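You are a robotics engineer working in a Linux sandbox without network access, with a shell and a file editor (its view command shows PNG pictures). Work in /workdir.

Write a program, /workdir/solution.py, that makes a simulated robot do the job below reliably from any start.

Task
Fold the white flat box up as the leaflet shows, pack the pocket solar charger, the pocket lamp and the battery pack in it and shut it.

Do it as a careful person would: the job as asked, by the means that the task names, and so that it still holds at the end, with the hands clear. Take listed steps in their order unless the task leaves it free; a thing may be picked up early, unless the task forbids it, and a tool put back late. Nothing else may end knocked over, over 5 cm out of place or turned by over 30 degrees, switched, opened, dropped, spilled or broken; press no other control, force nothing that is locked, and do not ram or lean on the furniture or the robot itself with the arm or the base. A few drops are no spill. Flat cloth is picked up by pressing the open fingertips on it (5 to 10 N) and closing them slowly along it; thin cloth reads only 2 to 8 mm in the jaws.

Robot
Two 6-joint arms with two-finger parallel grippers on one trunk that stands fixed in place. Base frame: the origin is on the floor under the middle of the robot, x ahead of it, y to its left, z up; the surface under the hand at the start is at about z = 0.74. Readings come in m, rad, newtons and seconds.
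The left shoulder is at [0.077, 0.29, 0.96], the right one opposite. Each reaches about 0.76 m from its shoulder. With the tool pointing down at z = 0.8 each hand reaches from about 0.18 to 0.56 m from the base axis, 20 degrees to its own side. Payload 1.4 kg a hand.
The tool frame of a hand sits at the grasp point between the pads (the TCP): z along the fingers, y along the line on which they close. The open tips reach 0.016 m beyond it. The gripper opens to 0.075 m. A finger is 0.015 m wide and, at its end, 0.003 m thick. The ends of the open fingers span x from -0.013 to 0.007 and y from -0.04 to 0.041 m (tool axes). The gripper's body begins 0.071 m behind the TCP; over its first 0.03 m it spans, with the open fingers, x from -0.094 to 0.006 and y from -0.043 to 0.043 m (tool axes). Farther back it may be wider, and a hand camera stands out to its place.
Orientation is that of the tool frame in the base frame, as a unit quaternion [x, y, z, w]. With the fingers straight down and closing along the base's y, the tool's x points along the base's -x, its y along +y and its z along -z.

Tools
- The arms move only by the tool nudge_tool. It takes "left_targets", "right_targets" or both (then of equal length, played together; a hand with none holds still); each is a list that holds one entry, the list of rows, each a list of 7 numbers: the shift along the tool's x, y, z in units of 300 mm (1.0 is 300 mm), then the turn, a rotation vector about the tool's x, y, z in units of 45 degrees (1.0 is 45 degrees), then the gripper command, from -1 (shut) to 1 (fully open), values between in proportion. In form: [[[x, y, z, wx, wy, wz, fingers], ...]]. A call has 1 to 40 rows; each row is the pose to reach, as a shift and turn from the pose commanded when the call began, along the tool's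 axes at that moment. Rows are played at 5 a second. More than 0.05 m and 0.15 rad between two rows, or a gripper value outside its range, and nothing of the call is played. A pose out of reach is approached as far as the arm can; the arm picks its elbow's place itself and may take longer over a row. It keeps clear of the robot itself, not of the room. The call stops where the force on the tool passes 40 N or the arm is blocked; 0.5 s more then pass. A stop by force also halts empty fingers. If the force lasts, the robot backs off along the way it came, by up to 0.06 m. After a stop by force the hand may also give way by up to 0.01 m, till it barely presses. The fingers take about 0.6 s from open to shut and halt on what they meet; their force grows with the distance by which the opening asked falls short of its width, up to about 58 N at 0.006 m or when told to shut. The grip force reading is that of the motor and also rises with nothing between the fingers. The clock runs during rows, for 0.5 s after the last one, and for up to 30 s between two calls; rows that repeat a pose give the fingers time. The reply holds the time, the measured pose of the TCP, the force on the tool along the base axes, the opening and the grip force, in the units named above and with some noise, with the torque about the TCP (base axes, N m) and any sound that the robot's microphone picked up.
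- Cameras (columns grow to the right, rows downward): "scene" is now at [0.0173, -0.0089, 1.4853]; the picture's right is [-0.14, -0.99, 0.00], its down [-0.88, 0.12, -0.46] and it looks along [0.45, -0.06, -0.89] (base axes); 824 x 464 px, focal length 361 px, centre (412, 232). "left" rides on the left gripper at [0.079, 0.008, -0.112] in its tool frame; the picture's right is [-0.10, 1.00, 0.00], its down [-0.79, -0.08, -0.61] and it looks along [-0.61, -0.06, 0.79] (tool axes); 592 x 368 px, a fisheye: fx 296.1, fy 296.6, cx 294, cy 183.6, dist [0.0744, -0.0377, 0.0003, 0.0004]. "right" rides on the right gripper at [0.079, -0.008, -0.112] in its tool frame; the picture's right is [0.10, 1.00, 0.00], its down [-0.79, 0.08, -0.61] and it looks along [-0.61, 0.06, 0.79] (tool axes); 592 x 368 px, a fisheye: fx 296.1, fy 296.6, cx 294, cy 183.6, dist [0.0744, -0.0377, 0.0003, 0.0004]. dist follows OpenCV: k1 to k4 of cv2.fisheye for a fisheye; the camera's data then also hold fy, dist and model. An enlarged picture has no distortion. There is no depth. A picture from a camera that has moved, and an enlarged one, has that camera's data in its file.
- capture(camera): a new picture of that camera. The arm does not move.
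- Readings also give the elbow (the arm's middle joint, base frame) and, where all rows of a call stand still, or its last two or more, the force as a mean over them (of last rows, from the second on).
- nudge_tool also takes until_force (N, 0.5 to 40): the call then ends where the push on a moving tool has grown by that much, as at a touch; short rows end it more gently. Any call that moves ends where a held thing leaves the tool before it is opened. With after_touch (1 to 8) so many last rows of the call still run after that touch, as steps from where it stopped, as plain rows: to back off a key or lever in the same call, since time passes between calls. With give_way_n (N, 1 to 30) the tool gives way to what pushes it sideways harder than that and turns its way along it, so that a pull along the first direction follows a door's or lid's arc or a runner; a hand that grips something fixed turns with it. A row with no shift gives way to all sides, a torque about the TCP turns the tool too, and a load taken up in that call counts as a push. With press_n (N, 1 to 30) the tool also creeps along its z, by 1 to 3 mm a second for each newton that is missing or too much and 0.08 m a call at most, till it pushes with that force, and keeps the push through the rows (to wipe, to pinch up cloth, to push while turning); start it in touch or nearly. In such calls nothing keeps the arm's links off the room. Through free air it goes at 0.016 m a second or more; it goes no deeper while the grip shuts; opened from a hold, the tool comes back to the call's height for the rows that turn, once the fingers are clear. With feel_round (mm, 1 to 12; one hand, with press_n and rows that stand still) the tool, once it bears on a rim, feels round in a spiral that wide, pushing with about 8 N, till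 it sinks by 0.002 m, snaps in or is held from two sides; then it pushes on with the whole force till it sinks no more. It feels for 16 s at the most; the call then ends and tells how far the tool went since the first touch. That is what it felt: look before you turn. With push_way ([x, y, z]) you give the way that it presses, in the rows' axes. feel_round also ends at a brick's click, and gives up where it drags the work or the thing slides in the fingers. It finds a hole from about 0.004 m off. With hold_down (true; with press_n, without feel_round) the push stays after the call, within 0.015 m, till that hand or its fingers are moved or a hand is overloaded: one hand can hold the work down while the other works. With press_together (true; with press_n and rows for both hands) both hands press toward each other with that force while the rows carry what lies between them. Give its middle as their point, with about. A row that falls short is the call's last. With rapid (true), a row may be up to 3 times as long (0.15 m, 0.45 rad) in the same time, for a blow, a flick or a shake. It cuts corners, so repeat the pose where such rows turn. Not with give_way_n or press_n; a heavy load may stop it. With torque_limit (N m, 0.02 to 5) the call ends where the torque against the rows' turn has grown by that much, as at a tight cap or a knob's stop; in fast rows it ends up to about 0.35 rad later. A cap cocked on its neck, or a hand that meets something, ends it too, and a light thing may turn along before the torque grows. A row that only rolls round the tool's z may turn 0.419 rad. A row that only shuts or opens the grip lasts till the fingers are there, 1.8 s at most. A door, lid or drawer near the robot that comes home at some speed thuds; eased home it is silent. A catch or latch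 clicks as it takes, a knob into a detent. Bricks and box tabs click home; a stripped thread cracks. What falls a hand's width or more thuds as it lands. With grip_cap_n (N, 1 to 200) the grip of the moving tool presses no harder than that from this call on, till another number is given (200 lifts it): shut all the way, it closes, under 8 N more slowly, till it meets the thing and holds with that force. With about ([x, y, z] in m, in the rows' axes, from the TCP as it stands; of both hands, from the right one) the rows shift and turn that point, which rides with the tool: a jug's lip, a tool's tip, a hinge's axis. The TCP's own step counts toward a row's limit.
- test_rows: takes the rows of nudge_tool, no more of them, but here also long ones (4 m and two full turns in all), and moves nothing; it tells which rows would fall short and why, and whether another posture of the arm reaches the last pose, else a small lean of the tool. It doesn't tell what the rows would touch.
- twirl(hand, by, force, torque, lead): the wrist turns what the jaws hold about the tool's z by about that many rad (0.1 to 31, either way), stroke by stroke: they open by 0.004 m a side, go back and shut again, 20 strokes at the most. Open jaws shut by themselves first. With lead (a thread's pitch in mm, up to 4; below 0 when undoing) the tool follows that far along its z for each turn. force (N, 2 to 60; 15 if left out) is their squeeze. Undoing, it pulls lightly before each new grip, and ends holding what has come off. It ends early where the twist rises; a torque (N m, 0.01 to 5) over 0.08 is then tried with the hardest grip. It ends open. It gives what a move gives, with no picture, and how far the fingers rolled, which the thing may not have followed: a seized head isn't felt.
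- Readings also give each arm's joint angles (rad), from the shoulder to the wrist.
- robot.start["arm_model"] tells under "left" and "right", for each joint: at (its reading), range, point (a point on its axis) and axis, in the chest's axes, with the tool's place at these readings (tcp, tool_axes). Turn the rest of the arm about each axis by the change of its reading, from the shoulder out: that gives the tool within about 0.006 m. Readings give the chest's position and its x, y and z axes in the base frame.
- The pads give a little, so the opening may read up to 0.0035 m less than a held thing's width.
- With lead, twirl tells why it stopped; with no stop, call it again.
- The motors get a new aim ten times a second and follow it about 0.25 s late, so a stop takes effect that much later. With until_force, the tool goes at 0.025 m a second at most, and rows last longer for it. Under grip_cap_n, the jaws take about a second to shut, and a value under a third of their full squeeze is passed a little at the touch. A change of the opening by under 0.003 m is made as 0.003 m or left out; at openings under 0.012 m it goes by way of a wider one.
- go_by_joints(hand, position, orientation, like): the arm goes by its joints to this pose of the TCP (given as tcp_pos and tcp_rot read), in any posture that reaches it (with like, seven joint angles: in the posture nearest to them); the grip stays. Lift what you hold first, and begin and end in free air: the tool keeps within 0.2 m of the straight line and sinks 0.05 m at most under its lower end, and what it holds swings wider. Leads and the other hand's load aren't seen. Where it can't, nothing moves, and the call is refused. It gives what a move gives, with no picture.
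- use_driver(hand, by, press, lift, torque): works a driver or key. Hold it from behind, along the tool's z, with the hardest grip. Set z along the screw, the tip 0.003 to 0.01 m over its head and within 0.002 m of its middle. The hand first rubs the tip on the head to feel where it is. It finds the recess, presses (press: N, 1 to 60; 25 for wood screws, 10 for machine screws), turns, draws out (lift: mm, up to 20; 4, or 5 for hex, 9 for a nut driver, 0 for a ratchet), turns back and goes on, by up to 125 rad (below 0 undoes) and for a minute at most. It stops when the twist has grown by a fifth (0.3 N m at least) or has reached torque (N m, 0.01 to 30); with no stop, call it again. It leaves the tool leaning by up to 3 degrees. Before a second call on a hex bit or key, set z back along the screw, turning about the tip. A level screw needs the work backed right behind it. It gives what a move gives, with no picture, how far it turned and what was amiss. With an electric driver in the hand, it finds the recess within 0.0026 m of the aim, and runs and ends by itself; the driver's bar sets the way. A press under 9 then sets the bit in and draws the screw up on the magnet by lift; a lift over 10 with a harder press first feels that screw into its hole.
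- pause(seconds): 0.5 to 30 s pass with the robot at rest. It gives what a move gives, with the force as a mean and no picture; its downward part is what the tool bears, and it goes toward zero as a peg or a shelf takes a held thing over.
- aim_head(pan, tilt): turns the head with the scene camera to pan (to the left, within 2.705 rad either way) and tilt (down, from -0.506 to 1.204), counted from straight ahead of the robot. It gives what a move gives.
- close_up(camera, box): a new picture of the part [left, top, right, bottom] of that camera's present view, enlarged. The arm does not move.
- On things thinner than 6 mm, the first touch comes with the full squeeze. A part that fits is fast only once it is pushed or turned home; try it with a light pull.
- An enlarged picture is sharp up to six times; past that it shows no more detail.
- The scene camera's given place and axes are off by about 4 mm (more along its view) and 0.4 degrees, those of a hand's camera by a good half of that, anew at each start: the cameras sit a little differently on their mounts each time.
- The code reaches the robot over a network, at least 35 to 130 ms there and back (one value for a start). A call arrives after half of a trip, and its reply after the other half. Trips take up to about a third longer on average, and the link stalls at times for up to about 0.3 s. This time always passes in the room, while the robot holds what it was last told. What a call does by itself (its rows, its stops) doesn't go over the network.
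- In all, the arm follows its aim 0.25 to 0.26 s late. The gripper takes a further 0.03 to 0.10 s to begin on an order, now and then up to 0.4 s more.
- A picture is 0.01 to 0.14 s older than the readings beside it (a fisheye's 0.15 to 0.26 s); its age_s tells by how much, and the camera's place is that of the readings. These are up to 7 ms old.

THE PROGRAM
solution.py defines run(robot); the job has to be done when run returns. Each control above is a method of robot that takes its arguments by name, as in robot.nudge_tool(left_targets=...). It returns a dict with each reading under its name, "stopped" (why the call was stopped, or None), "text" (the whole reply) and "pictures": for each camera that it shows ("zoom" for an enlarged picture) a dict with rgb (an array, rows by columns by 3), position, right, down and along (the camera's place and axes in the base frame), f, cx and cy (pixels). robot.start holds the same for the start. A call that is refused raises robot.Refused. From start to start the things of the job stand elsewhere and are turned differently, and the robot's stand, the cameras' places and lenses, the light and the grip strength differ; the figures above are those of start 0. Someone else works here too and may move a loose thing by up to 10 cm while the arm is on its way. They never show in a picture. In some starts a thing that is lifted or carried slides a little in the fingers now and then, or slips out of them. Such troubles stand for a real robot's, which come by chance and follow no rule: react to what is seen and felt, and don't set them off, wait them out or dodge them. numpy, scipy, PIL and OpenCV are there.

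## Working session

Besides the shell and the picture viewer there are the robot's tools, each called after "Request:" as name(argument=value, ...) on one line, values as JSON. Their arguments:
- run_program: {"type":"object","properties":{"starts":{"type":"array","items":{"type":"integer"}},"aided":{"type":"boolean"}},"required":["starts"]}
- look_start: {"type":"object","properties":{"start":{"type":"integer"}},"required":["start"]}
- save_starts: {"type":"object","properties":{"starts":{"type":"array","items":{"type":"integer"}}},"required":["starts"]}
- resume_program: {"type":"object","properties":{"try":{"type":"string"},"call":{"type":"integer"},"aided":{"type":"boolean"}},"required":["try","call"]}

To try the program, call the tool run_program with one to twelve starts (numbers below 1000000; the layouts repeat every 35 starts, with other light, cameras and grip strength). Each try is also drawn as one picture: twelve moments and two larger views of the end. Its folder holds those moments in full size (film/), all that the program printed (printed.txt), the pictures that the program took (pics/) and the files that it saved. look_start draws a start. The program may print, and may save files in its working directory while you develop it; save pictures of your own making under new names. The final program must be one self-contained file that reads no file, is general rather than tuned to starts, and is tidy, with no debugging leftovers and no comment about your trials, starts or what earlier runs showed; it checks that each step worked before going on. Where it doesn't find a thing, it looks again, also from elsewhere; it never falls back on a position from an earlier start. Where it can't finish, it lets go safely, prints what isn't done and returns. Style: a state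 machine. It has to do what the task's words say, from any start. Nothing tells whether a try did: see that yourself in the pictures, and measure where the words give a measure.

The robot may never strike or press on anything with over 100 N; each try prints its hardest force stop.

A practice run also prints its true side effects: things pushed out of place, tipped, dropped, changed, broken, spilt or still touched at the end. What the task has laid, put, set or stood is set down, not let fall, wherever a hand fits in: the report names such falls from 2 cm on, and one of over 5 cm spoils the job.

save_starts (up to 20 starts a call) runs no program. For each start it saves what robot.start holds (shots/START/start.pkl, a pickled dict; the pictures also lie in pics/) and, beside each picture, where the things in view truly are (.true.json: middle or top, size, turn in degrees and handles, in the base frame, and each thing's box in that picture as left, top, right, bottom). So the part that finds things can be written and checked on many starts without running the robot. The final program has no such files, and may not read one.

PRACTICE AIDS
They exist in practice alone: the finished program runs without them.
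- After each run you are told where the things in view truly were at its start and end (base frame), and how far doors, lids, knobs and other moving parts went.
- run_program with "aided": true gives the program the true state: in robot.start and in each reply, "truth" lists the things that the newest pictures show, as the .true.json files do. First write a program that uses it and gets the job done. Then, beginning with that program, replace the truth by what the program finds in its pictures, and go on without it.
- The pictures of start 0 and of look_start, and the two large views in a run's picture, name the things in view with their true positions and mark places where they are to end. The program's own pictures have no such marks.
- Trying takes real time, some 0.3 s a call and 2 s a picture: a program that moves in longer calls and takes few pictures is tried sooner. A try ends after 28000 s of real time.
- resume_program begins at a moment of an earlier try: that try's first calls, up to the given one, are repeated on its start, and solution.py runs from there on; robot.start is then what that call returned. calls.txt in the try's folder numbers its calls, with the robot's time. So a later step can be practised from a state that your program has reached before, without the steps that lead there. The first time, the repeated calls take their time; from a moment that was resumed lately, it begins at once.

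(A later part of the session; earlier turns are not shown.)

```bash
cd /workdir; cat parts/50_job.py
```

```text
# ---------------------------------------------------------------------------------------------------- the steps

class Fold:
    """A step of the leaflet: the angles that it should leave, the least that will do, and what else it may leave."""

    item = None

    def __init__(self, name, result, least, skills, state=lambda angles: None, mishaps=()):
        self.name, self.result, self.least, self.state, self.mishaps = name, result, least, state, mishaps
        self.variants = functools.lru_cache(None)(lambda state: tasks_of(skills(state)))
        self.tries = 0

    def done(self, eyes):
        return all(eyes.angles[panel] >= angle for panel, angle in self.least.items())

    def tasks(self, planner):
        return self.variants(self.state(planner.eyes.angles))

    def outcomes(self, angles):
        return [{**angles, **change} for change in (self.result, {}, *self.mishaps)]


class Lock(Fold):
    """A fold that is only done once its tabs have clicked."""

    def done(self, eyes):
        return super().done(eyes) and eyes.hands.clicked


class Pack:
    """The step of laying one thing in the tray."""

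    def __init__(self, item):
        self.name, self.item, self.tries = "pack the " + item, item, 0
        self.slot = Frame(4, ITEMS[item].slot, 0)
        self.lays = [Task(within(self.slot, lift.grip.take), lift.worker, lift.grip) for lift in lifts(item)]

    def done(self, eyes):
        return eyes.in_tray(eyes.items[self.item])

    def take_for(self, lay, takes):
        """The easiest grip with the same hand at the same slant."""
        alike = [(ease, take) for ease, take in takes
                 if take.worker == lay.worker and take.grip.slant() == lay.grip.slant()]
        return max(alike, key=lambda rated: rated[0])[1] if alike else None

    def tasks(self, planner):
        takes = planner.takes(self.item, lifts(self.item))
        return [lay for lay in self.lays if self.take_for(lay, takes)] or self.lays


def side_step(side):
    wall, *ears = (SIDES[side] + part for part in (" side", " front ear", " back ear"))

    def skills(flat):
        return [on_side(side, fold_side(heading, tilt, holder, flat))
                for heading, holder in ((0, 0), (0, -90), (180, 90), (180, 180)) for tilt in (12, 24, 36)]

    return Fold("fold up the " + wall, {wall: 82, **dict.fromkeys(ears, -12)}, {wall: 71, **dict.fromkeys(ears, -45)},
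                skills, lambda angles: angles[wall] < 14, [{wall: 25}])


def ears_step(side):
    ears = {-1: SIDES[side] + " front ear", 1: SIDES[side] + " back ear"}

    def skills(starts):
        return [on_side(side, fold_ears(grip_on_side(1, wall_grip(u, -97, tool(heading, 28), CARD)), dict(starts), tilt))
                for u, heading in ((25, 0), (-25, 180)) for tilt in (10, 18, 26)]

    def starts(angles):
        return tuple((end, round(angles[ear], -1)) for end, ear in ears.items() if angles[ear] < 74)

    return Fold("turn in the %s ears" % SIDES[side], dict.fromkeys(ears.values(), 88), dict.fromkeys(ears.values(), 74),
                skills, starts, [{ears[-1]: 88}])


def front_step():
    def skills(state):
        return [on_side(side, roll_front(*state, wall_grip(20, -97, tool(0, 28), CARD), tilt, tool(*press)))
                for side in SIDES for tilt in (-5, 8, 20) for press in ((-90, 5), (90, 5), (-90, 14))]

    def state(angles):
        wall, bend = angles["front wall"], angles["wall top"] + angles["inner wall"]
        return (0, 0) if wall + bend < 18 else (4 * round(wall / 4), 6 * round(bend / 6))

    def front(*angles):
        return dict(zip(("front wall", "wall top", "inner wall"), angles))

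    locked = {**front(89, 88, 91), **{name + part: 89 for name in SIDES.values() for part in (" side", " front ear")}}
    return Lock("roll the front wall over and lock it", locked, front(80, 45, 45), skills, state,
                [front(*angles) for angles in ((51, 51, 62), (45, 0, 0), (52, 50, 12), (89, 6, 136), (20, 5, 35))])


def wing_step(side):
    def skills(_):
        return [on_side(side, fold_edge(wall_grip(-53, -60, tool(*holder), DOUBLE_WALL), Frame(165, -92, 0), 102, *worker))
                for holder in itertools.product((90, -90), (5, 28)) for worker in itertools.product((0, 180), (5, 20, 35))]

    wing = SIDES[side] + " wing"
    return Fold("bend up the " + wing, {wing: 55}, {wing: 40}, skills)


def flap_step():
    def skills(_):
        return [fold_edge(wall_grip(-53, v, tool(*holder), DOUBLE_WALL), Frame(204.6, 0, 90), 140, *worker)
                for v in (-60, 60) for holder in itertools.product((90, -90), (5, 28))
                for worker in itertools.product((0, 180), (5, 20, 35))]

    return Fold("bend up the flap", {"flap": 78}, {"flap": 62}, skills)


def lid_step():
    def skills(state):
        return [on_side(side, shut_lid(*state, *slants))
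                for side in SIDES for slants in itertools.product((20, 28, 35), (-8, 0), (42, 48))]

    def state(angles):
        if angles["back wall"] < 14:
            return "open", 2 * round(angles["flap"] / 2) if angles["flap"] > 60 else 78
        return "half raised" if angles["back wall"] < 55 else "raised" if angles["lid"] < 52 else "wings in", 78

    def lid(back, top, wings, flap):
        return {"back wall": back, "lid": top, "left wing": wings, "right wing": wings, "flap": flap}

    return Fold("shut the lid", lid(90, 90, 87, 90), {"back wall": 80, "lid": 81}, skills, state,
                [lid(83, 66, 87, 70), lid(73, 31, 50, 76), lid(60, 10, 55, 76), lid(25, 0, 55, 78)])


def make_stages():
    """The leaflet's order. The steps within a stage may come in any order."""
    return [[side_step(side) for side in SIDES], [ears_step(side) for side in SIDES], [front_step()],
            [wing_step(side) for side in SIDES] + [flap_step()], [Pack(item) for item in ITEMS], [lid_step()]]


# ---------------------------------------------------------------------------------------------------- the job

class Job:
    """The state machine. Each state does one thing and returns the next state."""

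    MOST_TRIES, MOST_TROUBLES, MOST_MOVES = 5, 20, 55
    CARRY = 84

    def __init__(self, robot):
        self.hands = Hands(robot)
        self.eyes, self.planner, self.stages = Eyes(self.hands), None, make_stages()
        self.calibrations = {h: Calibration(arm, robot.start["pictures"][h]) for h, arm in self.hands.arms.items()}
        self.first_look = robot.start["pictures"]["scene"], self.hands.figures()
        self.uncalibrated = list(HANDS)
        self.step = self.task = self.path = self.item = self.target = None
        self.expected, self.troubles, self.moves = None, 0, 0

    def run(self):
        state = self.survey
        while state:
            try:
                state = state()
            except Trouble as trouble:
                print("While in '%s': %s." % (state.__name__, trouble))
                self.troubles += 1
                if self.task:
                    self.task.failures += 1
                state = None if state == self.give_up else self.recover
        undone = [step.name for stage in self.stages for step in stage if not (self.planner and step.done(self.eyes))]
        print("Not done: %s." % "; ".join(undone) if undone else "The box is folded, packed and shut.")

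    def survey(self):
        hands, eyes = self.hands, self.eyes
        hands.park("left")
        hands.go("right", hands.arms["right"].aside())
        eyes.find_blank()
        eyes.find_items(list(ITEMS))
        sights = [eyes.sight(eyes.capture(eyes.GAZES[0])), eyes.sight(*self.first_look)]
        hands.park()
        hands.room = eyes.room = Room([eyes.sight(eyes.capture(eyes.GAZES[0])), *sights], eyes.loose())
        self.planner = Planner(hands.arms, eyes)
        return self.calibrate

    def calibrate(self):
        """One hand looks at the flat blank from many sides, to learn where its readings are wrong."""
        hands, hand, box = self.hands, self.uncalibrated[0], self.eyes.box
        calibration = self.calibrations[hand]
        calibration.forget()
        for way in calibration.poses(box, hands.room, hands.arms[OTHER[hand]].figure()):
            hands.go(hand, way)
            hands.move({hand: [Way(), Way()]})
            calibration.add(hands.call("capture", camera=hand)["pictures"][hand], box)
        following = self.inspect()
        if abs(self.eyes.box.outer(RIM) - box.outer(RIM)).max() > 8:
            raise Trouble("the box has moved")
        if len(calibration.sightings) < 5:
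            raise Trouble("the %s hand saw too little of the box" % hand)
        self.uncalibrated.pop(0)
        return following if self.uncalibrated else self.choose

    def inspect(self):
        """Draw the hands back, and see how the box is folded and where everything lies."""
        eyes, self.task = self.eyes, None
        self.hands.park()
        guesses, free = self.expected or ([eyes.angles], [])
        sight = eyes.find_box(guesses, free)
        self.expected = None
        if eyes.angles["back wall"] < 14:
            missing = eyes.spot(sight, ITEMS, 0.8)
            if missing:
                eyes.find_items(missing)
                self.hands.park()
        return self.calibrate if self.uncalibrated else self.choose

    def choose(self):
        """Take the next step where the box lies. Else haul the box first, and before either move things out of the way."""
        eyes, planner = self.eyes, self.planner
        while len(self.stages) > 2 and all(step.done(eyes) for step in self.stages[0]):
            eyes.angles.update(*[step.result for step in self.stages.pop(0) if isinstance(step, Lock)])
        stages = [steps for steps in ([step for step in stage if not step.done(eyes)] for stage in self.stages) if steps]
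        self.moves += 1
        if not stages:
            return None
        if self.moves > self.MOST_MOVES or any(step.tries >= self.MOST_TRIES for step in stages[0]):
            return self.give_up
        doable = [step for step in stages[0] if not step.item or planner.takes(step.item, lifts(step.item))]
        for name in planner.far_things() + ([] if doable else [step.item for step in stages[0]]):
            if self.plan_shift(name, [], []):
                return self.shift
        options = [(step, task) for step in doable for task in [planner.pick(step.tasks(planner), eyes.box)] if task]
        if options:
            self.step, task = min(options, key=lambda option: len(planner.touched(option[1], eyes.box)))
            legs, tasks = [], [task] + [task for _, task in options]
        else:
            stages[0] = doable or stages[0]
            legs, tasks = planner.hauls([[step.tasks(planner) for step in stage] for stage in stages])
        for name in planner.in_the_way(legs, tasks):
            if name not in planner.stuck:
                return self.shift if self.plan_shift(name, legs, tasks) else self.choose
        if legs:
            self.task, self.path = legs[0]
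            return self.haul
        self.task = tasks[0]
        self.step.tries += 1
        return self.pack if self.step.item else self.fold

    def plan_shift(self, name, legs, tasks):
        planner = self.planner
        found = name not in planner.stuck and planner.shift(name, planner.sweep(legs, tasks, self.eyes.box))
        if found:
            self.item, (self.task, self.target) = name, found
        return found

    def fold(self):
        self.hands.clicked = False
        self.expected = self.step.outcomes(self.eyes.angles), list(self.step.least)
        self.hands.play(within(self.eyes.box, self.task.beats), self.task.worker, self.eyes.confirm_box)
        return self.inspect

    def haul(self):
        hands, eyes, hand, grip = self.hands, self.eyes, self.task.worker, self.task.grip
        hands.play(within(eyes.box, grip.take), hand, eyes.confirm_box)
        hands.move({hand: [Frame(*pose).ways([grip.carry])[0] for pose in fine_path(self.path)]})
        eyes.box_lies_at(Frame(*self.path[-1]))
        hands.play(within(eyes.box, grip.let), hand)
        self.planner.stuck.clear()
        return self.inspect

    def shift(self):
        self.carry(self.item, self.task, self.task.grip, self.target, lambda: None)
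        self.planner.stuck.clear()
        return self.inspect

    def pack(self):
        step, box = self.step, self.eyes.box
        take = step.take_for(self.task, self.planner.takes(step.item, lifts(step.item)))
        slot = Frame(*box.outer(step.slot.origin)[:2], box.pose[2])
        self.carry(step.item, take, self.task.grip, slot, self.eyes.confirm_box)
        return self.inspect

    def carry(self, name, take, grip, target, check):
        """Take a thing and, if the check passes, set it down at the target, with the grip as it is to be there."""
        hands, hand, (hover, seize) = self.hands, take.worker, take.grip.take
        hands.play(within(self.eyes.items[name], [hover]), hand)
        origin = self.eyes.confirm_item(name, self.calibrations[hand])
        hands.play(within(origin, [Beat(hover.ways[0][-1:]), seize]), hand)
        start, end = (way._replace(p=way.p * (1, 1, 0) + up(self.CARRY))
                      for way in origin.ways([take.grip.carry]) + target.ways([grip.carry]))
        try:
            hands.move({hand: [start]})
            hands.move({hand: hands.route(hand, end, self.CARRY)})
            hands.settle([hand])
            if hands.arms[hand].width < seize.jaws[0]:
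                raise Trouble("the %s has slipped from the fingers" % name)
            check()
        except Trouble:
            if hands.arms[hand].width >= seize.jaws[0]:
                hands.move({hand: hands.route(hand, start, self.CARRY)})
                hands.play(within(origin, take.grip.let), hand)
            raise
        self.eyes.items[name] = target
        hands.play(within(target, grip.let), hand)

    def recover(self):
        if self.troubles > self.MOST_TROUBLES:
            return self.give_up
        self.hands.let_go()
        return self.inspect if self.planner else self.survey

    def give_up(self):
        self.hands.let_go()
        self.hands.park()


def run(robot):
    Job(robot).run()
```

```bash
cd /workdir; cat parts/25_play.py parts/15_box.py; cat dev/dj.py
```

```text
def item_grip(size, tilt, back, skew=None):
    """A grip across a thing that lies along its frame's x axis. With a skew it is a stretch for the thing's near end."""
    width, slack = size[1], abs(skew or 0) * 0.8
    R = tool(180 * back + (skew or 0), tilt)
    u, z = (9 - tilt / 4, 4 + max(drop(R, 0) - 2, 0)) if skew is None else (10, 6 + drop(R, 0))
    p, wide = rz(180 * back) @ vec(u, (skew or 0) * -0.14, z), min(width + 22 + slack, 75)
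    take = [Beat([(p + up(75), R, wide), (p + up(40),)], settle=True),
            Beat([(p,)] + still(4, width - 5), step=12, jaws=(width - 4.5, width + 2.5 + slack))]
    return Grip(take, Way(p + up(28), R, width - 5),
                [Beat([(p + up(12),), (p + up(2 if skew is None else 0),), ()], step=8),
                 Beat(still(3, min(width + 7 + slack, 75)) + [(p + up(75),)], step=25)])


# ---------------------------------------------------------------------------------------------------- the hands

class Hands(Body):
    """Plays skills, and finds ways through free air between them."""

    def __init__(self, robot):
        super().__init__(robot)
        self.room = None

    def sweep(self, hand, q, stops, gap):
        """Fingertip poses along which the joints turn evenly from stop to stop, never dipping between them."""
        arm, ways = self.arms[hand], []
        for stop in stops:
            goal, low = arm.posture(stop.p, stop.R)[0], min(arm.true_tip(q)[0][2], stop.p[2])
            for share in np.linspace(0, 1, int(abs(goal - q).max() / 0.12) + 2)[1:-1]:
                p, R = arm.true_tip(q + share * (goal - q))
                ways.append(Way(np.maximum(p, (-np.inf, -np.inf, low)), R, gap))
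            ways.append(Way(stop.p, stop.R, gap))
            q = goal
        return ways

    def route(self, hand, goal, over=110):
        """The ways from where a hand is to a pose, over the things on the table and clear of the other arm."""
        arm, other = self.arms[hand], self.arms[OTHER[hand]].figure()
        here = arm.aim
        if np.linalg.norm((goal.p - here.p)[:2]) < 40 and np.linalg.norm(turn_of(here.R.T @ goal.R)) < 0.5:
            return [goal]
        ends = [Way(np.maximum(w.p, (-np.inf, -np.inf, over)), w.R) for w in (here, goal)]
        ends = [high if arm.posture(high.p, high.R)[1] > 1 else w for high, w in zip(ends, (here, goal))]
        first, last = arm.posture(ends[0].p, here.R)[0], arm.posture(*ends[1][:2])[0]

        def midway(share, rise=0, pull=0, swerve=0):
            p, R = arm.true_tip(first + share * (last - first) + swerve)
            return Way(np.maximum(p, (-np.inf, -np.inf, over)) + up(rise) - pull * unit((p - arm.points[0]) * (1, 1, 0)), R)

        bends = itertools.product((((0.25, 0.75), 0), ((0.25, 0.75), 60), ((0.45, 0.95), 30), ((0.05, 0.55), 30)),
                                  (50, 100, 0, 160, 220, -50))
        swerves = np.random.default_rng(0).normal(size=(200, 6)) * np.linspace(0.15, 0.5, 200)[:, None]
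        detours = itertools.chain([[]], ([midway(share, rise, pull) for share in shares] for (shares, rise), pull in bends),
                                  ([midway(share, swerve=swerve) for share in (0.2, 0.7)] for swerve in swerves),
                                  [[arm.rest()]])
        best = None
        for tried, detour in enumerate(detours):
            ways = [Way(ends[0].p, here.R)] + self.sweep(hand, first, detour + ends[1:], goal.gap)
            p, R = np.array([w.p for w in ways]), np.array([w.R for w in ways])
            _, joints, corners = arm.posture(p, R)
            balls, slack = arm.balls(p, R, 50, corners), joints.min() - min(joints[0], joints[-1], 0)
            room = min(apart(balls, other).min() - 10, 10 * slack if slack > -0.3 else -np.inf,
                       self.room.clearance(balls).min() if self.room else np.inf)
            if best is None or room > best[0] + 3:
                best = room, ways
            if best[0] > (12 if tried < 24 else 0):
                break
        if best[0] < -15:
            raise Trouble("the %s hand finds no free way" % hand)
        return best[1] + [goal]

    def go(self, hand, goal):
        self.move({hand: self.route(hand, goal)})
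        self.arms[hand].anchor()
        self.arms[hand].parked = False

    def park(self, *hands):
        for hand in hands or HANDS:
            if not self.arms[hand].parked:
                self.go(hand, self.arms[hand].rest())
                self.arms[hand].parked = True

    def let_go(self):
        """Wherever the hands are: stop pushing, open what they hold and draw them back."""
        busy = {h: arm for h, arm in self.arms.items() if not arm.parked}
        for arm in busy.values():
            arm.restart()
        if busy:
            self.move({h: [Way()] * 2 + [Way(gap=max(arm.gap, arm.width + 24 * (arm.width > 0.8)))] * 4
                       for h, arm in busy.items()})
        for hand in 2 * sorted(busy, key=lambda h: -busy[h].aim.p[2]):
            with contextlib.suppress(Trouble):
                self.draw_back(hand)

    def draw_back(self, hand):
        p, R = self.arms[hand].aim[:2]
        if p[2] < 95:
            back = p - 35 * R[:, 2]
            self.move({hand: [Way(back), Way(np.maximum(back, (-np.inf, -np.inf, 100)))]}, 20)
        self.park(hand)

    def play(self, beats, worker, check=None):
        """Play a skill. The check is made as soon as a hand has settled over its work."""
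        for beat in beats:
            ways = {h: w for h, w in zip((worker, OTHER[worker]), beat.ways) if w}
            arm = self.arms[next(iter(ways))]
            if beat.when and not beat.when(self, arm):
                continue
            for hand, (first, *_) in ways.items():
                if self.arms[hand].parked:
                    self.go(hand, first)
            self.move(ways, beat.step)
            if beat.settle:
                self.settle(list(ways))
                if check:
                    check = check()
            if beat.wait:
                self.wait(beat.wait)
            if beat.jaws and not beat.jaws[0] <= arm.width <= beat.jaws[1]:
                raise Trouble("the %s jaws read %.1f mm" % (arm.name, arm.width))
            if beat.leave:
                self.park(arm.name)


# ---------------------------------------------------------------------------------------------------- the box

Panel = namedtuple("Panel", "parent pivot axis outline")
SIDES = {-1: "right", 1: "left"}


def both_halves(half):
    return half + [(u, -v) for u, v in half[::-1]]


def make_panels():
    """The blank as it lies flat. Each panel turns up about its crease, and parents come before their children."""
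    panels = {
        "floor": Panel(None, (0, 0), (0, 0), both_halves([(-56.5, 96.5), (56.5, 96.5)])),
        "front wall": Panel("floor", (-56.5, 0), (0, 1), both_halves([(-101.5, 97.8), (-61.5, 97.8), (-56.5, 96.5)])),
        "wall top": Panel("front wall", (-101.5, 0), (0, 1), both_halves([(-108.4, 93.2), (-101.5, 93.2)])),
        "inner wall": Panel("wall top", (-108.4, 0), (0, 1), both_halves(
            [(-150.3, 35.5), (-153.3, 37.8), (-153.3, 68.6), (-150.3, 71), (-150.3, 90.5), (-108.4, 93.2)])),
        "back wall": Panel("floor", (56.5, 0), (0, -1), both_halves([(56.5, 96.1), (101.5, 96.1)])),
        "lid": Panel("back wall", (101.5, 0), (0, -1), both_halves([(101.5, 92), (204.6, 92)])),
        "flap": Panel("lid", (204.6, 0), (0, -1), both_halves([(204.6, 87), (241.5, 75.2)]))}
    for side, name in SIDES.items():
        def half(*outline):
            return [(u, side * v) for u, v in outline[::side]]

        wall = name + " side"
        panels[wall] = Panel("floor", (0, side * 96.5), (side, 0),
                             half((-53.5, 96.5), (-53.5, 141.5), (53.5, 141.5), (53.5, 96.5)))
        panels[name + " front ear"] = Panel(wall, (-53.2, 0), (0, 1), half(
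            (-53.2, 100.2), (-110.8, 100.2), (-110.8, 129.5), (-91.5, 139.5), (-53.2, 139.5)))
        panels[name + " back ear"] = Panel(wall, (53.2, 0), (0, -1), half(
            (53.2, 139.5), (85.5, 139.5), (105, 129.5), (105, 100.2), (53.2, 100.2)))
        panels[name + " wing"] = Panel("lid", (0, side * 92), (side, 0), half(
            (108, 92), (109.5, 99), (113.8, 106), (122.5, 114.2), (133.2, 121.1), (148.2, 128.7), (183, 128.7), (197.5, 92)))
    return panels


PANELS = make_panels()
FLAT = dict.fromkeys(PANELS, 0.0)
SLOTS = [[(u, side * v) for u, v in ((-51.5, 34.8), (-46.8, 34.8), (-46.8, 71.4), (-51.5, 71.4))] for side in SIDES]
THICKNESS = 3.0


def hinges(angles):
    """For each panel, the turn and the shift that take it from the flat blank to its folded place."""
    moves = {None: (np.eye(3), np.zeros(3))}
    for name, panel in PANELS.items():
        R, t = moves[panel.parent]
        step, pivot = turn(np.radians(angles[name]) * vec(*panel.axis, 0)), vec(*panel.pivot, THICKNESS / 2)
        moves[name] = R @ step, t + R @ (pivot - step @ pivot)
    return moves


def outlines(angles, height=THICKNESS / 2):
    """The corners of each panel in the box's frame. Height 0 is the card's outer face."""
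    moves = hinges(angles)
    return {name: np.insert(np.array(panel.outline, float), 2, height, 1) @ moves[name][0].T + moves[name][1]
            for name, panel in PANELS.items()}


def footprint(angles):
    """Points all along the panels' outlines."""
    points = np.concatenate([np.linspace(a, b, int(np.linalg.norm(b - a) / 30) + 2)
                             for outline in outlines(angles).values() for a, b in zip(outline, np.roll(outline, -1, 0))])
    return points[np.unique(np.round(points / 12), axis=0, return_index=True)[1]]


Item = namedtuple("Item", "size colour strength slot")
ITEMS = {"solar charger": Item((70, 48, 16), (0, 1, 0), 0.07, -51),
         "lamp": Item((70, 34, 18), (1, 1, 0), 0.45, 5),
         "battery pack": Item((69, 38, 19), (0, 0, 1), 0.3, 56)}


def block(size, margin=0):
    """Points around the foot and the top of a thing that lies on the table."""
    u, v = size[0] / 2 + margin, size[1] / 2 + margin
    outline = both_halves([(-u, 1), (-u, v - 3), (3 - u, v), (-u / 3, v), (u / 3, v), (u - 3, v), (u, v - 3), (u, 1)])
    return np.array([(*p, z) for p in outline for z in (2, size[2] - 1)])
"""the job with logging and checkpoints; truth is only printed"""
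from hz import *
import full,time,traceback
from p1 import tf,TN
from p3 import LONG
BACK={v:k for k,v in LONG.items()}
class Rec:
    def __init__(s,robot,start=None): s.r=robot; s.start=start or robot.start; s.Refused=robot.Refused; s.n=0; s.truth={}; s.clock=0; s.log=[]; s.f=open('trace.txt','w'); s.note(robot.start)
    def note(s,r):
        for t in r.get('truth') or []: s.truth[t['name'].replace('white flat box ','')]=t
        s.clock=r.get('clock',s.clock)
    def say(s,*a): print(*a,file=s.f,flush=True)
    def __getattr__(s,name):
        def f(**kw):
            r=getattr(s.r,name)(**kw); s.n+=1; s.note(r)
            if s.n<30: s.log.append((name,kw,r))
            if r.get('stopped'): s.say('   STOP',s.n,r['stopped'][:90])
            for l in r['text'].split('\n'):
                if any(k in l.lower() for k in('heard','out of reach')): s.say('   TEXT',s.n,l[:160])
            return r
        return f
def instrument(j,r):
    H,E=j.hands,j.eyes; f=lambda v:'(%.0f %.0f %.0f)'%tuple(v); r.last={}; r.bias=r.__dict__.get('bias')
    def tang(): return {SHORT[k]:t['now'] for k,t in r.truth.items() if k in SHORT}
    def off():
        if 'white flat box' not in r.truth or E.box is None or r.bias is None: return ''
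        t=r.truth['white flat box']; p=tf(t)+r.bias; d=E.box.inner(p*(1,1,0)); dy=wrap(p[2]-E.box.pose[2])
        return '' if abs(d).max()<2.5 and abs(dy)<1 and not t['tilt'] else 'box(%.0f %.0f %.0f|%s)'%(d[0],d[1],dy,t['tilt'])
    def play(beats,w,check=None):
        for i,b in enumerate(beats):
            n=r.n
            try: Hands.play(H,[b],w,check if b.settle else None)
            finally:
                if b.settle: check=None
                a=tang(); ch=' '.join('%s %.0f'%(k,v) for k,v in a.items() if abs(v-r.last.get(k,0))>2); r.last.update({k:v for k,v in a.items() if abs(v-r.last.get(k,0))>2})
                if r.n>n: r.say('  %d #%d'%(i,r.n),' '.join('%s%s F%s w%.1f'%(h[0],f(E.box.inner(a.tip()[0])),f(a.push@E.box.axes),a.width) for h,a in H.arms.items() if not a.parked),ch,off())
            if r.__dict__.get('fails') and r.fails[0]==i: r.fails.pop(0); raise Trouble('injected')
    H.play=play
    agree=Sight.agreement
    def agreement(s,pose,angles):
        v=agree(s,pose,angles); r.say('  agree #%d %.2f'%(r.n,v)); return v
    Sight.agreement=agreement
    ci=E.confirm_item
    def confirm_item(n,c):
        fr=ci(n,c); r.say('  confirm',n,fr.pose-E.items[n].pose); return fr
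    E.confirm_item=confirm_item
    def wrap_state(name):
        g=getattr(j,name)
        def state():
            tag=''
            if name=='haul': tag='H%s(%.0f,%.0f,%.0f)'%(j.task.worker[0],*j.path[-1])
            if name=='shift': tag='S%s%d:%s(%.0f,%.0f)'%(j.task.worker[0],j.task.grip.slant(),j.item[0],*j.target.pose[:2])
            if name in('fold','pack'): tag='%s/%s%.0f'%(''.join(w[0] for w in j.step.name.split()[-2:] if w!='the'),j.task.worker[0],j.planner.ease(j.task,E.box.pose)[0])
            if tag:
                r.tags=r.__dict__.get('tags',[])+[name+(j.item if name=='shift' else '' if name=='haul' else j.step.name)]
                if len(r.tags)>4 and len(set(r.tags[-5:]))==1: print('LOOP'); return None
                r.say('==',tag,'#%d t%.0f'%(r.n,r.clock),E.box.pose,j.step.tasks(j.planner).index(j.task) if name=='fold' else ''); print(tag,end=' ')
            if name=='choose': ck(j,r)
            if name=='recover': r.say('== recover #%d'%r.n)
            free=j.expected[1] if j.expected else []
            try: nxt=g()
            except Trouble as e: r.say('TROUBLE #%d'%r.n,e); print('#%d'%r.n,end=' '); raise
            if name=='survey':
                if r.truth: r.bias=E.box.pose-tf(r.truth['white flat box'])
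                pickle.dump((r.start,r.log),open('log.pkl','wb'))
            if name=='calibrate': r.say('cal',[(len(c.sightings),np.degrees(c.arm.errors[:6]),c.arm.errors[6:9],'%.2f'%np.sqrt(np.mean(c.misses(c.arm.errors/c.DOUBT)[18:]**2))) for c in j.calibrations.values() if c.sightings])
            if name=='inspect':
                a=tang(); txt=' '.join('%s%.0f'%(BACK[k],E.angles[k])+('/%.0f'%a[BACK[k]] if BACK[k] in a and abs(a[BACK[k]]-E.angles[k])>4 else '') for k in free)
                r.say('  seen #%d'%r.n,E.box.pose,txt,off(),*['%s%s'%(n[0],f(E.box.inner(fr.origin)+up(wrap(2*(fr.pose[2]-E.box.pose[2]))/2))) for n,fr in E.items.items() if E.in_tray(fr)])
                if txt: print('[%s]'%txt,end=' ')
            return nxt
        state.__name__=name; setattr(j,name,state)
    for n in 'survey calibrate inspect choose fold haul shift pack recover'.split(): wrap_state(n)
def ck(j,r):
    os.makedirs('ck',exist_ok=True); E={k:v for k,v in j.eyes.__dict__.items() if k not in('hands','room','confirm_item')}
    if not os.path.exists('ck/room.pkl'): pickle.dump((r.start,j.eyes.room),open('ck/room.pkl','wb'))
    pickle.dump((j.hands.arms,j.calibrations,E,len(j.stages),r.truth,r.bias),open('ck/%d.pkl'%r.n,'wb'))
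def restore(robot,run,n):
    d='/workdir/runs/%s/ck/'%run; start,room=pickle.load(open(d+'room.pkl','rb')); arms,cal,E,ns,truth,bias=pickle.load(open(d+'%d.pkl'%n,'rb'))
    r=Rec(robot,start); r.n=n; r.truth={**truth,**r.truth}; r.bias=bias; j=Job(r); j.hands.arms=arms; j.calibrations=cal; j.eyes.__dict__.update(E); j.hands.room=j.eyes.room=room
    j.planner=Planner(arms,j.eyes); j.stages=j.stages[-ns:]; j.uncalibrated=[]; return j,r
def go(j,r):
    instrument(j,r)
    try: j.run()
    except Exception: traceback.print_exc(limit=-4); raise
    finally: print('t%.0f'%r.clock)
def run(robot):
    r=Rec(robot); go(Job(r),r)
class Halt(BaseException): pass
def resume(run,n,moves=99,prepare=None):
    def f(robot):
        j,r=restore(robot,run,n); choose=j.choose; count=[0]
        def limited():
            count[0]+=1
            return choose() if count[0]<=moves else None
        j.choose=limited; j.survey=lambda:j.choose
        if prepare: prepare(j,r)
        b=r.bias; instrument(j,r); j.survey=lambda:j.choose; j.run(); print('t%.0f'%r.clock); robot.aim_head(pan=2.5,tilt=0)
    return f
def fail(*beats):
    def prepare(j,r): r.fails=list(beats)
    return prepare
def jolt(du=0,dv=0,dyaw=0,**arms):
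    """perturb the believed box pose, and the arms' believed tips (box axes)"""
    def prepare(j,r):
        b=j.eyes.box
        for h,d in arms.items(): a=j.hands.arms[h]; a.errors[6:9]-=b.axes@vec(*d); a.restart()
        j.eyes.box=Frame(*b.outer((du,dv,0))[:2],b.pose[2]+dyaw)
    return prepare
class Lab:
    """free experiments from a checkpoint"""
    def __init__(s,robot,run,n): s.j,s.r=restore(robot,run,n); s.H,s.E=s.j.hands,s.j.eyes
    def rep(s,tag='',*keys):
        f=lambda v:'(%.1f %.1f %.1f)'%tuple(v); E=s.E; t=s.r.truth['white flat box']; p=tf(t)+s.r.bias; d=E.box.inner(p*(1,1,0))
        a={SHORT[k]:t['now'] for k,t in s.r.truth.items() if k in SHORT}
        print(tag,' '.join('%s%s F(%.0f %.0f %.0f) w%.1f'%(h[0],f(E.box.inner(a.tip()[0])),*(a.push@E.box.axes),a.width) for h,a in s.H.arms.items() if not a.parked),'b(%.0f %.0f %.0f)'%(d[0],d[1],wrap(p[2]-E.box.pose[2])),' '.join('%s%.0f'%(k,a[k]) for k in keys if k in a))
    def do(s,beats,hand,side=-1,v=True,keys=()):
        for i,b in enumerate(within(s.E.box,on_side(side,beats))):
            try: s.H.play([b],hand)
            finally:
                if v: s.rep(' %d'%i,*keys)
    def snap(s,h): return s.H.call('capture',camera=h)
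def lab(f,run,n):
    def g(robot):
        b=Lab(robot,run,n)
        try: f(b)
        except Trouble as e: print('TROUBLE',b.r.n,e)
        print('t%.0f'%b.r.clock); robot.aim_head(pan=2.5,tilt=0)
    return g
```

```bash
cd /workdir; cat parts/10_base.py
```

```text
"""Fold a flat mailer box, pack three things in it and shut it.

Lengths are in millimetres, angles in degrees and forces in newtons unless a name says otherwise. Places are in
the robot's base frame, with z counted from the table top. The box has its own frame: u runs from the middle of
its floor toward the lid, and v to the left of that.
"""
import contextlib
import copy
import functools
import itertools
import re
from collections import namedtuple

import cv2
import numpy as np
from scipy import ndimage, optimize, sparse
from scipy.sparse.csgraph import dijkstra
from scipy.spatial import KDTree
from scipy.spatial.transform import Rotation

TABLE = np.array([0, 0, 740.0])
HANDS = ("left", "right")
OTHER = {"left": "right", "right": "left"}


class Trouble(Exception):
    """A step did not go as planned."""


# ---------------------------------------------------------------------------------------------------- geometry

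def vec(*a):
    return np.array(a, float)


def unit(v):
    return np.asarray(v, float) / np.linalg.norm(v)


def turn(rotvec):
    return cv2.Rodrigues(np.asarray(rotvec, float))[0]


def turn_of(matrix):
    return Rotation.from_matrix(matrix).as_rotvec()


def rx(degrees):
    return turn([np.radians(degrees), 0, 0])


def ry(degrees):
    return turn([0, np.radians(degrees), 0])


def rz(degrees):
    return turn([0, 0, np.radians(degrees)])


def cosd(degrees):
    return np.cos(np.radians(degrees))


def sind(degrees):
    return np.sin(np.radians(degrees))


def wrap(degrees):
    return (degrees + 180) % 360 - 180


def up(height):
    return vec(0, 0, height)


MIRROR = np.diag([1.0, -1.0, 1.0])
TIP = up(16)


def tool(heading, tilt=0, lean=0):
    """A hand that points down with its camera toward heading, tipped that way by tilt and toward -y by lean."""
    return rx(lean) @ rz(heading) @ ry(tilt) @ rx(180)


Way = namedtuple("Way", "p R gap force", defaults=(None, None, None, (0, 0, 0)))
Way.__doc__ = "Fingertip place, hand orientation, opening and push. None keeps the former value."


def follow(last, way):
    return Way(*(old if new is None else np.asarray(new, float) for old, new in zip(last, way)))


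class Frame:
    """A place on the table with a heading. With side = 1 its y axis is mirrored."""

    def __init__(self, x, y, yaw, side=-1):
        self.pose = vec(x, y, yaw)
        self.origin = vec(x, y, 0)
        self.flip = MIRROR if side > 0 else np.eye(3)
        self.axes = rz(yaw) @ self.flip

    def outer(self, p):
        return self.origin + np.asarray(p, float) @ self.axes.T

    def inner(self, p):
        return (p - self.origin) @ self.axes

    def ways(self, ways):
        return [Way(None if w.p is None else self.outer(w.p), None if w.R is None else self.axes @ w.R @ self.flip,
                    w.gap, self.axes @ vec(*w.force)) for w in ways]


def spins(poses):
    """The rotation matrices of many poses (x, y, yaw)."""
    return Rotation.from_rotvec(np.radians(poses[:, 2:]) * up(1)).as_matrix()


def placed(poses, points):
    """The points of a frame, for many poses of that frame."""
    return np.asarray(points, float) @ spins(poses).transpose(0, 2, 1) + (poses * (1, 1, 0))[:, None]


# ---------------------------------------------------------------------------------------------------- the arms

class Arm:
    """One arm: its kinematics, the errors of its readings, what it was last told and what it last read."""

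    JOINTS = [0, 1, 3, 4, 5, 6]
    STIFFNESS = vec(80, 80, 80, 10, 10, 10) * 1000
    FRICTION = vec(3.5, 5, 3, 3.5, 4, 3.5) / 1000

    def __init__(self, name, start):
        model = start["arm_model"][name]
        chest = np.array(start["chest position"]) * 1000 - TABLE
        self.name, self.side = name, 1 if name == "left" else -1
        self.home = np.array(model["at"])[self.JOINTS]
        self.points = np.array(model["point"])[self.JOINTS] * 1000 + chest
        self.axes = np.array([unit(a) for a in np.array(model["axis"])[self.JOINTS]])
        self.limits = np.array(model["range"])[self.JOINTS]
        self.tcp = np.array(model["tcp"]) * 1000 + chest
        u, _, v = np.linalg.svd(np.array(model["tool_axes"]).T)
        self.tool = u @ v
        self.errors = np.zeros(18)
        self.read(start)
        self.gap, self.parked = self.width, False
        self.told = (self.read_p, self.read_R)
        self.restart()

    def read(self, reply):
        self.read_p = np.array(reply[self.name + "_tcp_pos"]) * 1000 - TABLE
        self.read_R = Rotation.from_quat(reply[self.name + "_tcp_rot"]).as_matrix()
        self.read_q = np.array(reply[self.name + "_joint angles"])[self.JOINTS]
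        self.push = -np.array(reply[self.name + "_ft_force"])
        self.width = reply[self.name + "_grip_width"] * 1000

    def restart(self):
        """Aim at where the hand is, without any push."""
        self.q = self.joints()
        self.heading = np.zeros(6)
        self.aim = Way(*self.true_tip(self.q), self.gap, np.zeros(3))

    def anchor(self):
        """Commands are relative and drift: in free air, take up what the readings differ from the plan."""
        p, R = self.chain(self.q)[:2]
        self.told = (self.told[0] + 0.8 * (self.read_p - p), turn(0.8 * turn_of(self.read_R @ R.T)) @ self.told[1])

    def chain(self, q):
        R, t, points, axes = np.eye(3), np.zeros(3), [], []
        for point, axis, angle in zip(self.points, self.axes, q - self.home):
            points.append(R @ point + t)
            axes.append(R @ axis)
            step = turn(axis * angle)
            t, R = t + R @ (point - step @ point), R @ step
        return R @ self.tcp + t, R @ self.tool, np.array(points), np.array(axes)

    def inverse(self, p, R, q, offset=0):
        for _ in range(40):
            at, facing, points, axes = self.chain(q + offset)
            miss = np.r_[p - at, 200 * turn_of(R @ facing.T)]
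            if np.linalg.norm(miss) < 0.02:
                break
            J = np.r_[np.cross(axes, at - points).T, 200 * axes.T]
            step = np.linalg.solve(J.T @ J + 10 * np.eye(6), J.T @ miss)
            q = np.clip(q + step * min(1, 0.4 / abs(step).max()), *self.limits.T)
        return q, np.linalg.norm(miss)

    def joints(self):
        return self.inverse(self.read_p, self.read_R, self.read_q)[0]

    def true_tip(self, q, errors=None):
        """Errors: six joint offsets, shift and turn of the arm's foot, shift and turn of its camera."""
        e = self.errors if errors is None else errors
        p, R = self.chain(q + e[:6])[:2]
        mount, foot = turn(e[9:12]), self.points[0]
        return foot + e[6:9] + mount @ (p + R @ TIP - foot), mount @ R

    def tip(self):
        return self.true_tip(self.joints())

    def solve(self, p, R, q):
        e = self.errors
        mount, foot = turn(e[9:12]), self.points[0]
        return self.inverse(foot + mount.T @ (p - R @ TIP - e[6:9] - foot), mount.T @ R, q, e[:6])

    def plan(self, ways, step):
        """Commands that lead the fingertip through the ways, allowing for the joints' softness and friction."""
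        commands, last, q, heading = [], self.aim, self.q, self.heading
        for way in ways:
            way = follow(last, way)
            spin = turn_of(last.R.T @ way.R)
            n = int(np.ceil(max(np.linalg.norm(way.p - last.p) / step, np.linalg.norm(spin) / 0.135,
                                np.linalg.norm(way.force - last.force) / 5, 1) - 1e-9))
            for share in np.arange(1, n + 1) / n:
                p, force = last.p + share * (way.p - last.p), last.force + share * (way.force - last.force)
                before = q
                q, miss = self.solve(p, last.R @ turn(spin * share), q)
                if miss > (6 if share == 1 else 30):
                    raise Trouble("the %s hand cannot reach %s" % (self.name, p.round()))
                heading = np.clip(heading + (q - before) / self.FRICTION, -1, 1)
                at, R, points, axes = self.chain(q)
                lead = np.cross(axes, at + R @ TIP - points) @ force / self.STIFFNESS + heading * self.FRICTION
                commands.append((*self.chain(np.clip(q + lead, *self.limits.T))[:2], float(way.gap)))
            last = way
        return commands, (last, q, heading)

    def rows(self, commands):
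        p, R = self.told
        return [[*map(float, R.T @ (q - p) / 300), *map(float, turn_of(R.T @ S) / (np.pi / 4)),
                 float(np.clip(gap / 37.5 - 1, -1, 1))] for q, S, gap in commands]

    def posture(self, p, R):
        """For many fingertip poses: the joints, the degrees left to their nearest limit, and the arm's corners."""
        upper, fore, foot = 264, 252.3, self.points[0] + self.errors[6:9]
        wrist = p - R @ vec(44, 0, 182.3)
        swing = np.arctan2(wrist[..., 1] - foot[1], wrist[..., 0] - foot[0])
        out = np.stack([np.cos(swing), np.sin(swing), 0 * swing], -1)
        across = np.cross(up(1), out)
        pitch = np.arctan2((R[..., 2] * out).sum(-1), R[..., 2, 2]) % (2 * np.pi)

        def toward(angle):
            return out * np.sin(angle)[..., None] + up(1) * np.cos(angle)[..., None]

        pivot = np.cross(across, toward(pitch))
        knuckle, shoulder = wrist - 74 * toward(pitch), foot + 20 * out + up(40.9)
        span = knuckle - shoulder
        bend = np.arccos(np.clip(((span ** 2).sum(-1) - upper ** 2 - fore ** 2) / (2 * upper * fore), -1, 1))
        lift = (np.arctan2((span * out).sum(-1), span[..., 2])
                - np.arctan2(fore * np.sin(bend), upper + fore * np.cos(bend)))
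        yaw = np.arccos(np.clip(-self.side * (R[..., 2] * across).sum(-1), -1, 1))
        roll = self.side * np.arctan2((R[..., 1] * pivot).sum(-1), (R[..., 0] * pivot).sum(-1))
        q = np.stack([-self.side * swing, lift, bend + 0.2405, pitch - lift - bend - 0.2405, yaw, roll], -1)
        q = q - self.errors[:6]
        room = np.minimum(np.minimum(q - self.limits[:, 0], self.limits[:, 1] - q).min(-1),
                          np.minimum((bend - 0.35) / 2, lift + 0.45))
        elbow, crook = shoulder + upper * toward(lift), knuckle - 245 * toward(lift + bend + 0.2405)
        return q, np.degrees(room), (shoulder, elbow, crook, knuckle, wrist, pivot)

    RADII = vec(9, 9, 15, 15, 3, 3, 3, 3, 38, 38, 33, 17, 10, 34, 43, 44, 38, 48, 72, 70, 50, 50, 55)
    FINGERS, HAND, BELOW_ELBOW = 4, 13, 17

    @staticmethod
    def hand(p, R, gap):
        """The middles of the balls that stand for the hand."""
        balls = vec((-3, gap / 2, -6), (-3, -gap / 2, -6), (-10, gap / 2, -32), (-10, -gap / 2, -32),
                    *itertools.product((3, -91), (-40, 40), (-90,)),
                    (-25, 0, -85), (-70, 0, -85), (-44, 0, -130), (85, 0, -136), (30, 0, -136))
        return p[..., None, :] + balls @ np.swapaxes(R, -1, -2)

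    def balls(self, p, R, gap, corners):
        """The middles of the balls that stand for the hand and the arm."""
        shoulder, elbow, crook, knuckle, wrist, pivot = corners
        arm = [wrist + 10 * pivot, wrist - 54 * pivot] + [knuckle + k * (crook - knuckle) for k in (0, .25, .5, .78)]
        arm += [elbow + k * (shoulder - elbow) for k in (0, .3, .6, .9)]
        return np.concatenate([self.hand(p, R, gap), np.stack(arm, -2)], -2)

    def figure(self):
        """The balls as the arm stands now."""
        p, R = self.tip()
        return self.balls(p, R, self.width, self.posture(p, R)[2])

    def rest(self):
        """A pose beside the table's middle, out of the head camera's view of it."""
        return Way(self.points[0] * (1, 1, 0) + vec(190, 165 * self.side, 190), tool(180 + 40 * self.side), 60)

    def aside(self):
        """A pose that leaves the table's end in view too."""
        return Way(self.points[0] * (1, 1, 0) + vec(50, 270 * self.side, 270), tool(180 + 80 * self.side, 25), 60)


def apart(a, b):
    """The room between two arms, given by their balls."""
    distance = np.linalg.norm(a[..., :, None, :] - b[..., None, :, :], axis=-1)
    return (distance - Arm.RADII - Arm.RADII[:, None]).min((-1, -2))


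def between(a, b, share):
    return a[0] + share * (b[0] - a[0]), a[1] @ turn(share * turn_of(a[1].T @ b[1])), b[2]


def strides(a, b, longest):
    angle = np.linalg.norm(turn_of(a[1].T @ b[1]))
    return int(np.ceil(max(np.linalg.norm(b[0] - a[0]) / longest, angle * 330 / longest, 1)))


class Body:
    """Both arms behind one interface."""

    def __init__(self, robot):
        self.robot = robot
        self.arms = {h: Arm(h, robot.start) for h in HANDS}
        self.clicked = False

    def call(self, name, **arguments):
        try:
            reply = getattr(self.robot, name)(**arguments)
        except self.robot.Refused as refusal:
            raise Trouble("%s was refused: %s" % (name, refusal))
        if "left_tcp_pos" in reply:
            for arm in self.arms.values():
                arm.read(reply)
        self.clicked |= bool(re.search(r"heard.*click", reply["text"]))
        return reply

    def figures(self):
        return [arm.figure() for arm in self.arms.values()]

    def wait(self, seconds):
        self.call("pause", seconds=seconds)

    def settle(self, hands):
        for _ in range(2):
            for h in hands:
                self.arms[h].anchor()
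            self.move({h: [Way()] for h in hands})

    def move(self, ways, step=45):
        """Lead the fingertips through their ways together. A hand without ways keeps its pose and its push."""
        plans = {h: self.arms[h].plan(w, step) for h, w in ways.items() if w}
        count = max(len(commands) for commands, _ in plans.values())
        standing = {h: (*arm.told, arm.gap) for h, arm in self.arms.items()}
        todo = {h: plans[h][0] + plans[h][0][-1:] * (count - len(plans[h][0])) for h in plans}
        stops = 0
        while count:
            rows, origin = {h: [] for h in todo}, []
            last = {h: self.arms[h].told for h in todo}
            for i in range(count):
                n = min(max(strides(last[h], todo[h][i], 9 if stops and not i else 49) for h in todo), 40)
                far = max(np.linalg.norm(turn_of(self.arms[h].told[1].T @ todo[h][i][1])) for h in todo)
                if origin and (len(origin) + n > 40 or far > 2.9):
                    break
                for h in todo:
                    rows[h] += [between(last[h], todo[h][i], k / n) for k in range(1, n + 1)]
                    last[h] = todo[h][i]
                origin += [i] * n
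            reply = self.call("nudge_tool", **{h + "_targets": [self.arms[h].rows(rows[h])] for h in rows})
            done = origin[-1] + 1
            for h in rows:
                self.arms[h].told, self.arms[h].gap = last[h][:2], last[h][2]
            short = max(map(float, re.findall(r"short by (\d+\.\d+) m", reply["text"])), default=0)
            if reply["stopped"] or short > 0.012:
                why = reply["stopped"] or "a pose was out of reach"
                stops += 0.15 if "left the tool" in why else 1 if "force on the tool" in why else 2
                for h, arm in self.arms.items():
                    arm.told = (arm.read_p, arm.read_R)
                    todo.setdefault(h, [standing[h]] * count)
                if stops >= 2:
                    for arm in self.arms.values():
                        arm.restart()
                    raise Trouble(why)
                row = re.search(r"row (\d+)", why)
                done = origin[min(int(row.group(1)), len(origin)) - 1] if row else done - 1
            todo, count = {h: commands[done:] for h, commands in todo.items()}, count - done
        for h, (_, state) in plans.items():
            self.arms[h].aim, self.arms[h].q, self.arms[h].heading = state
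```

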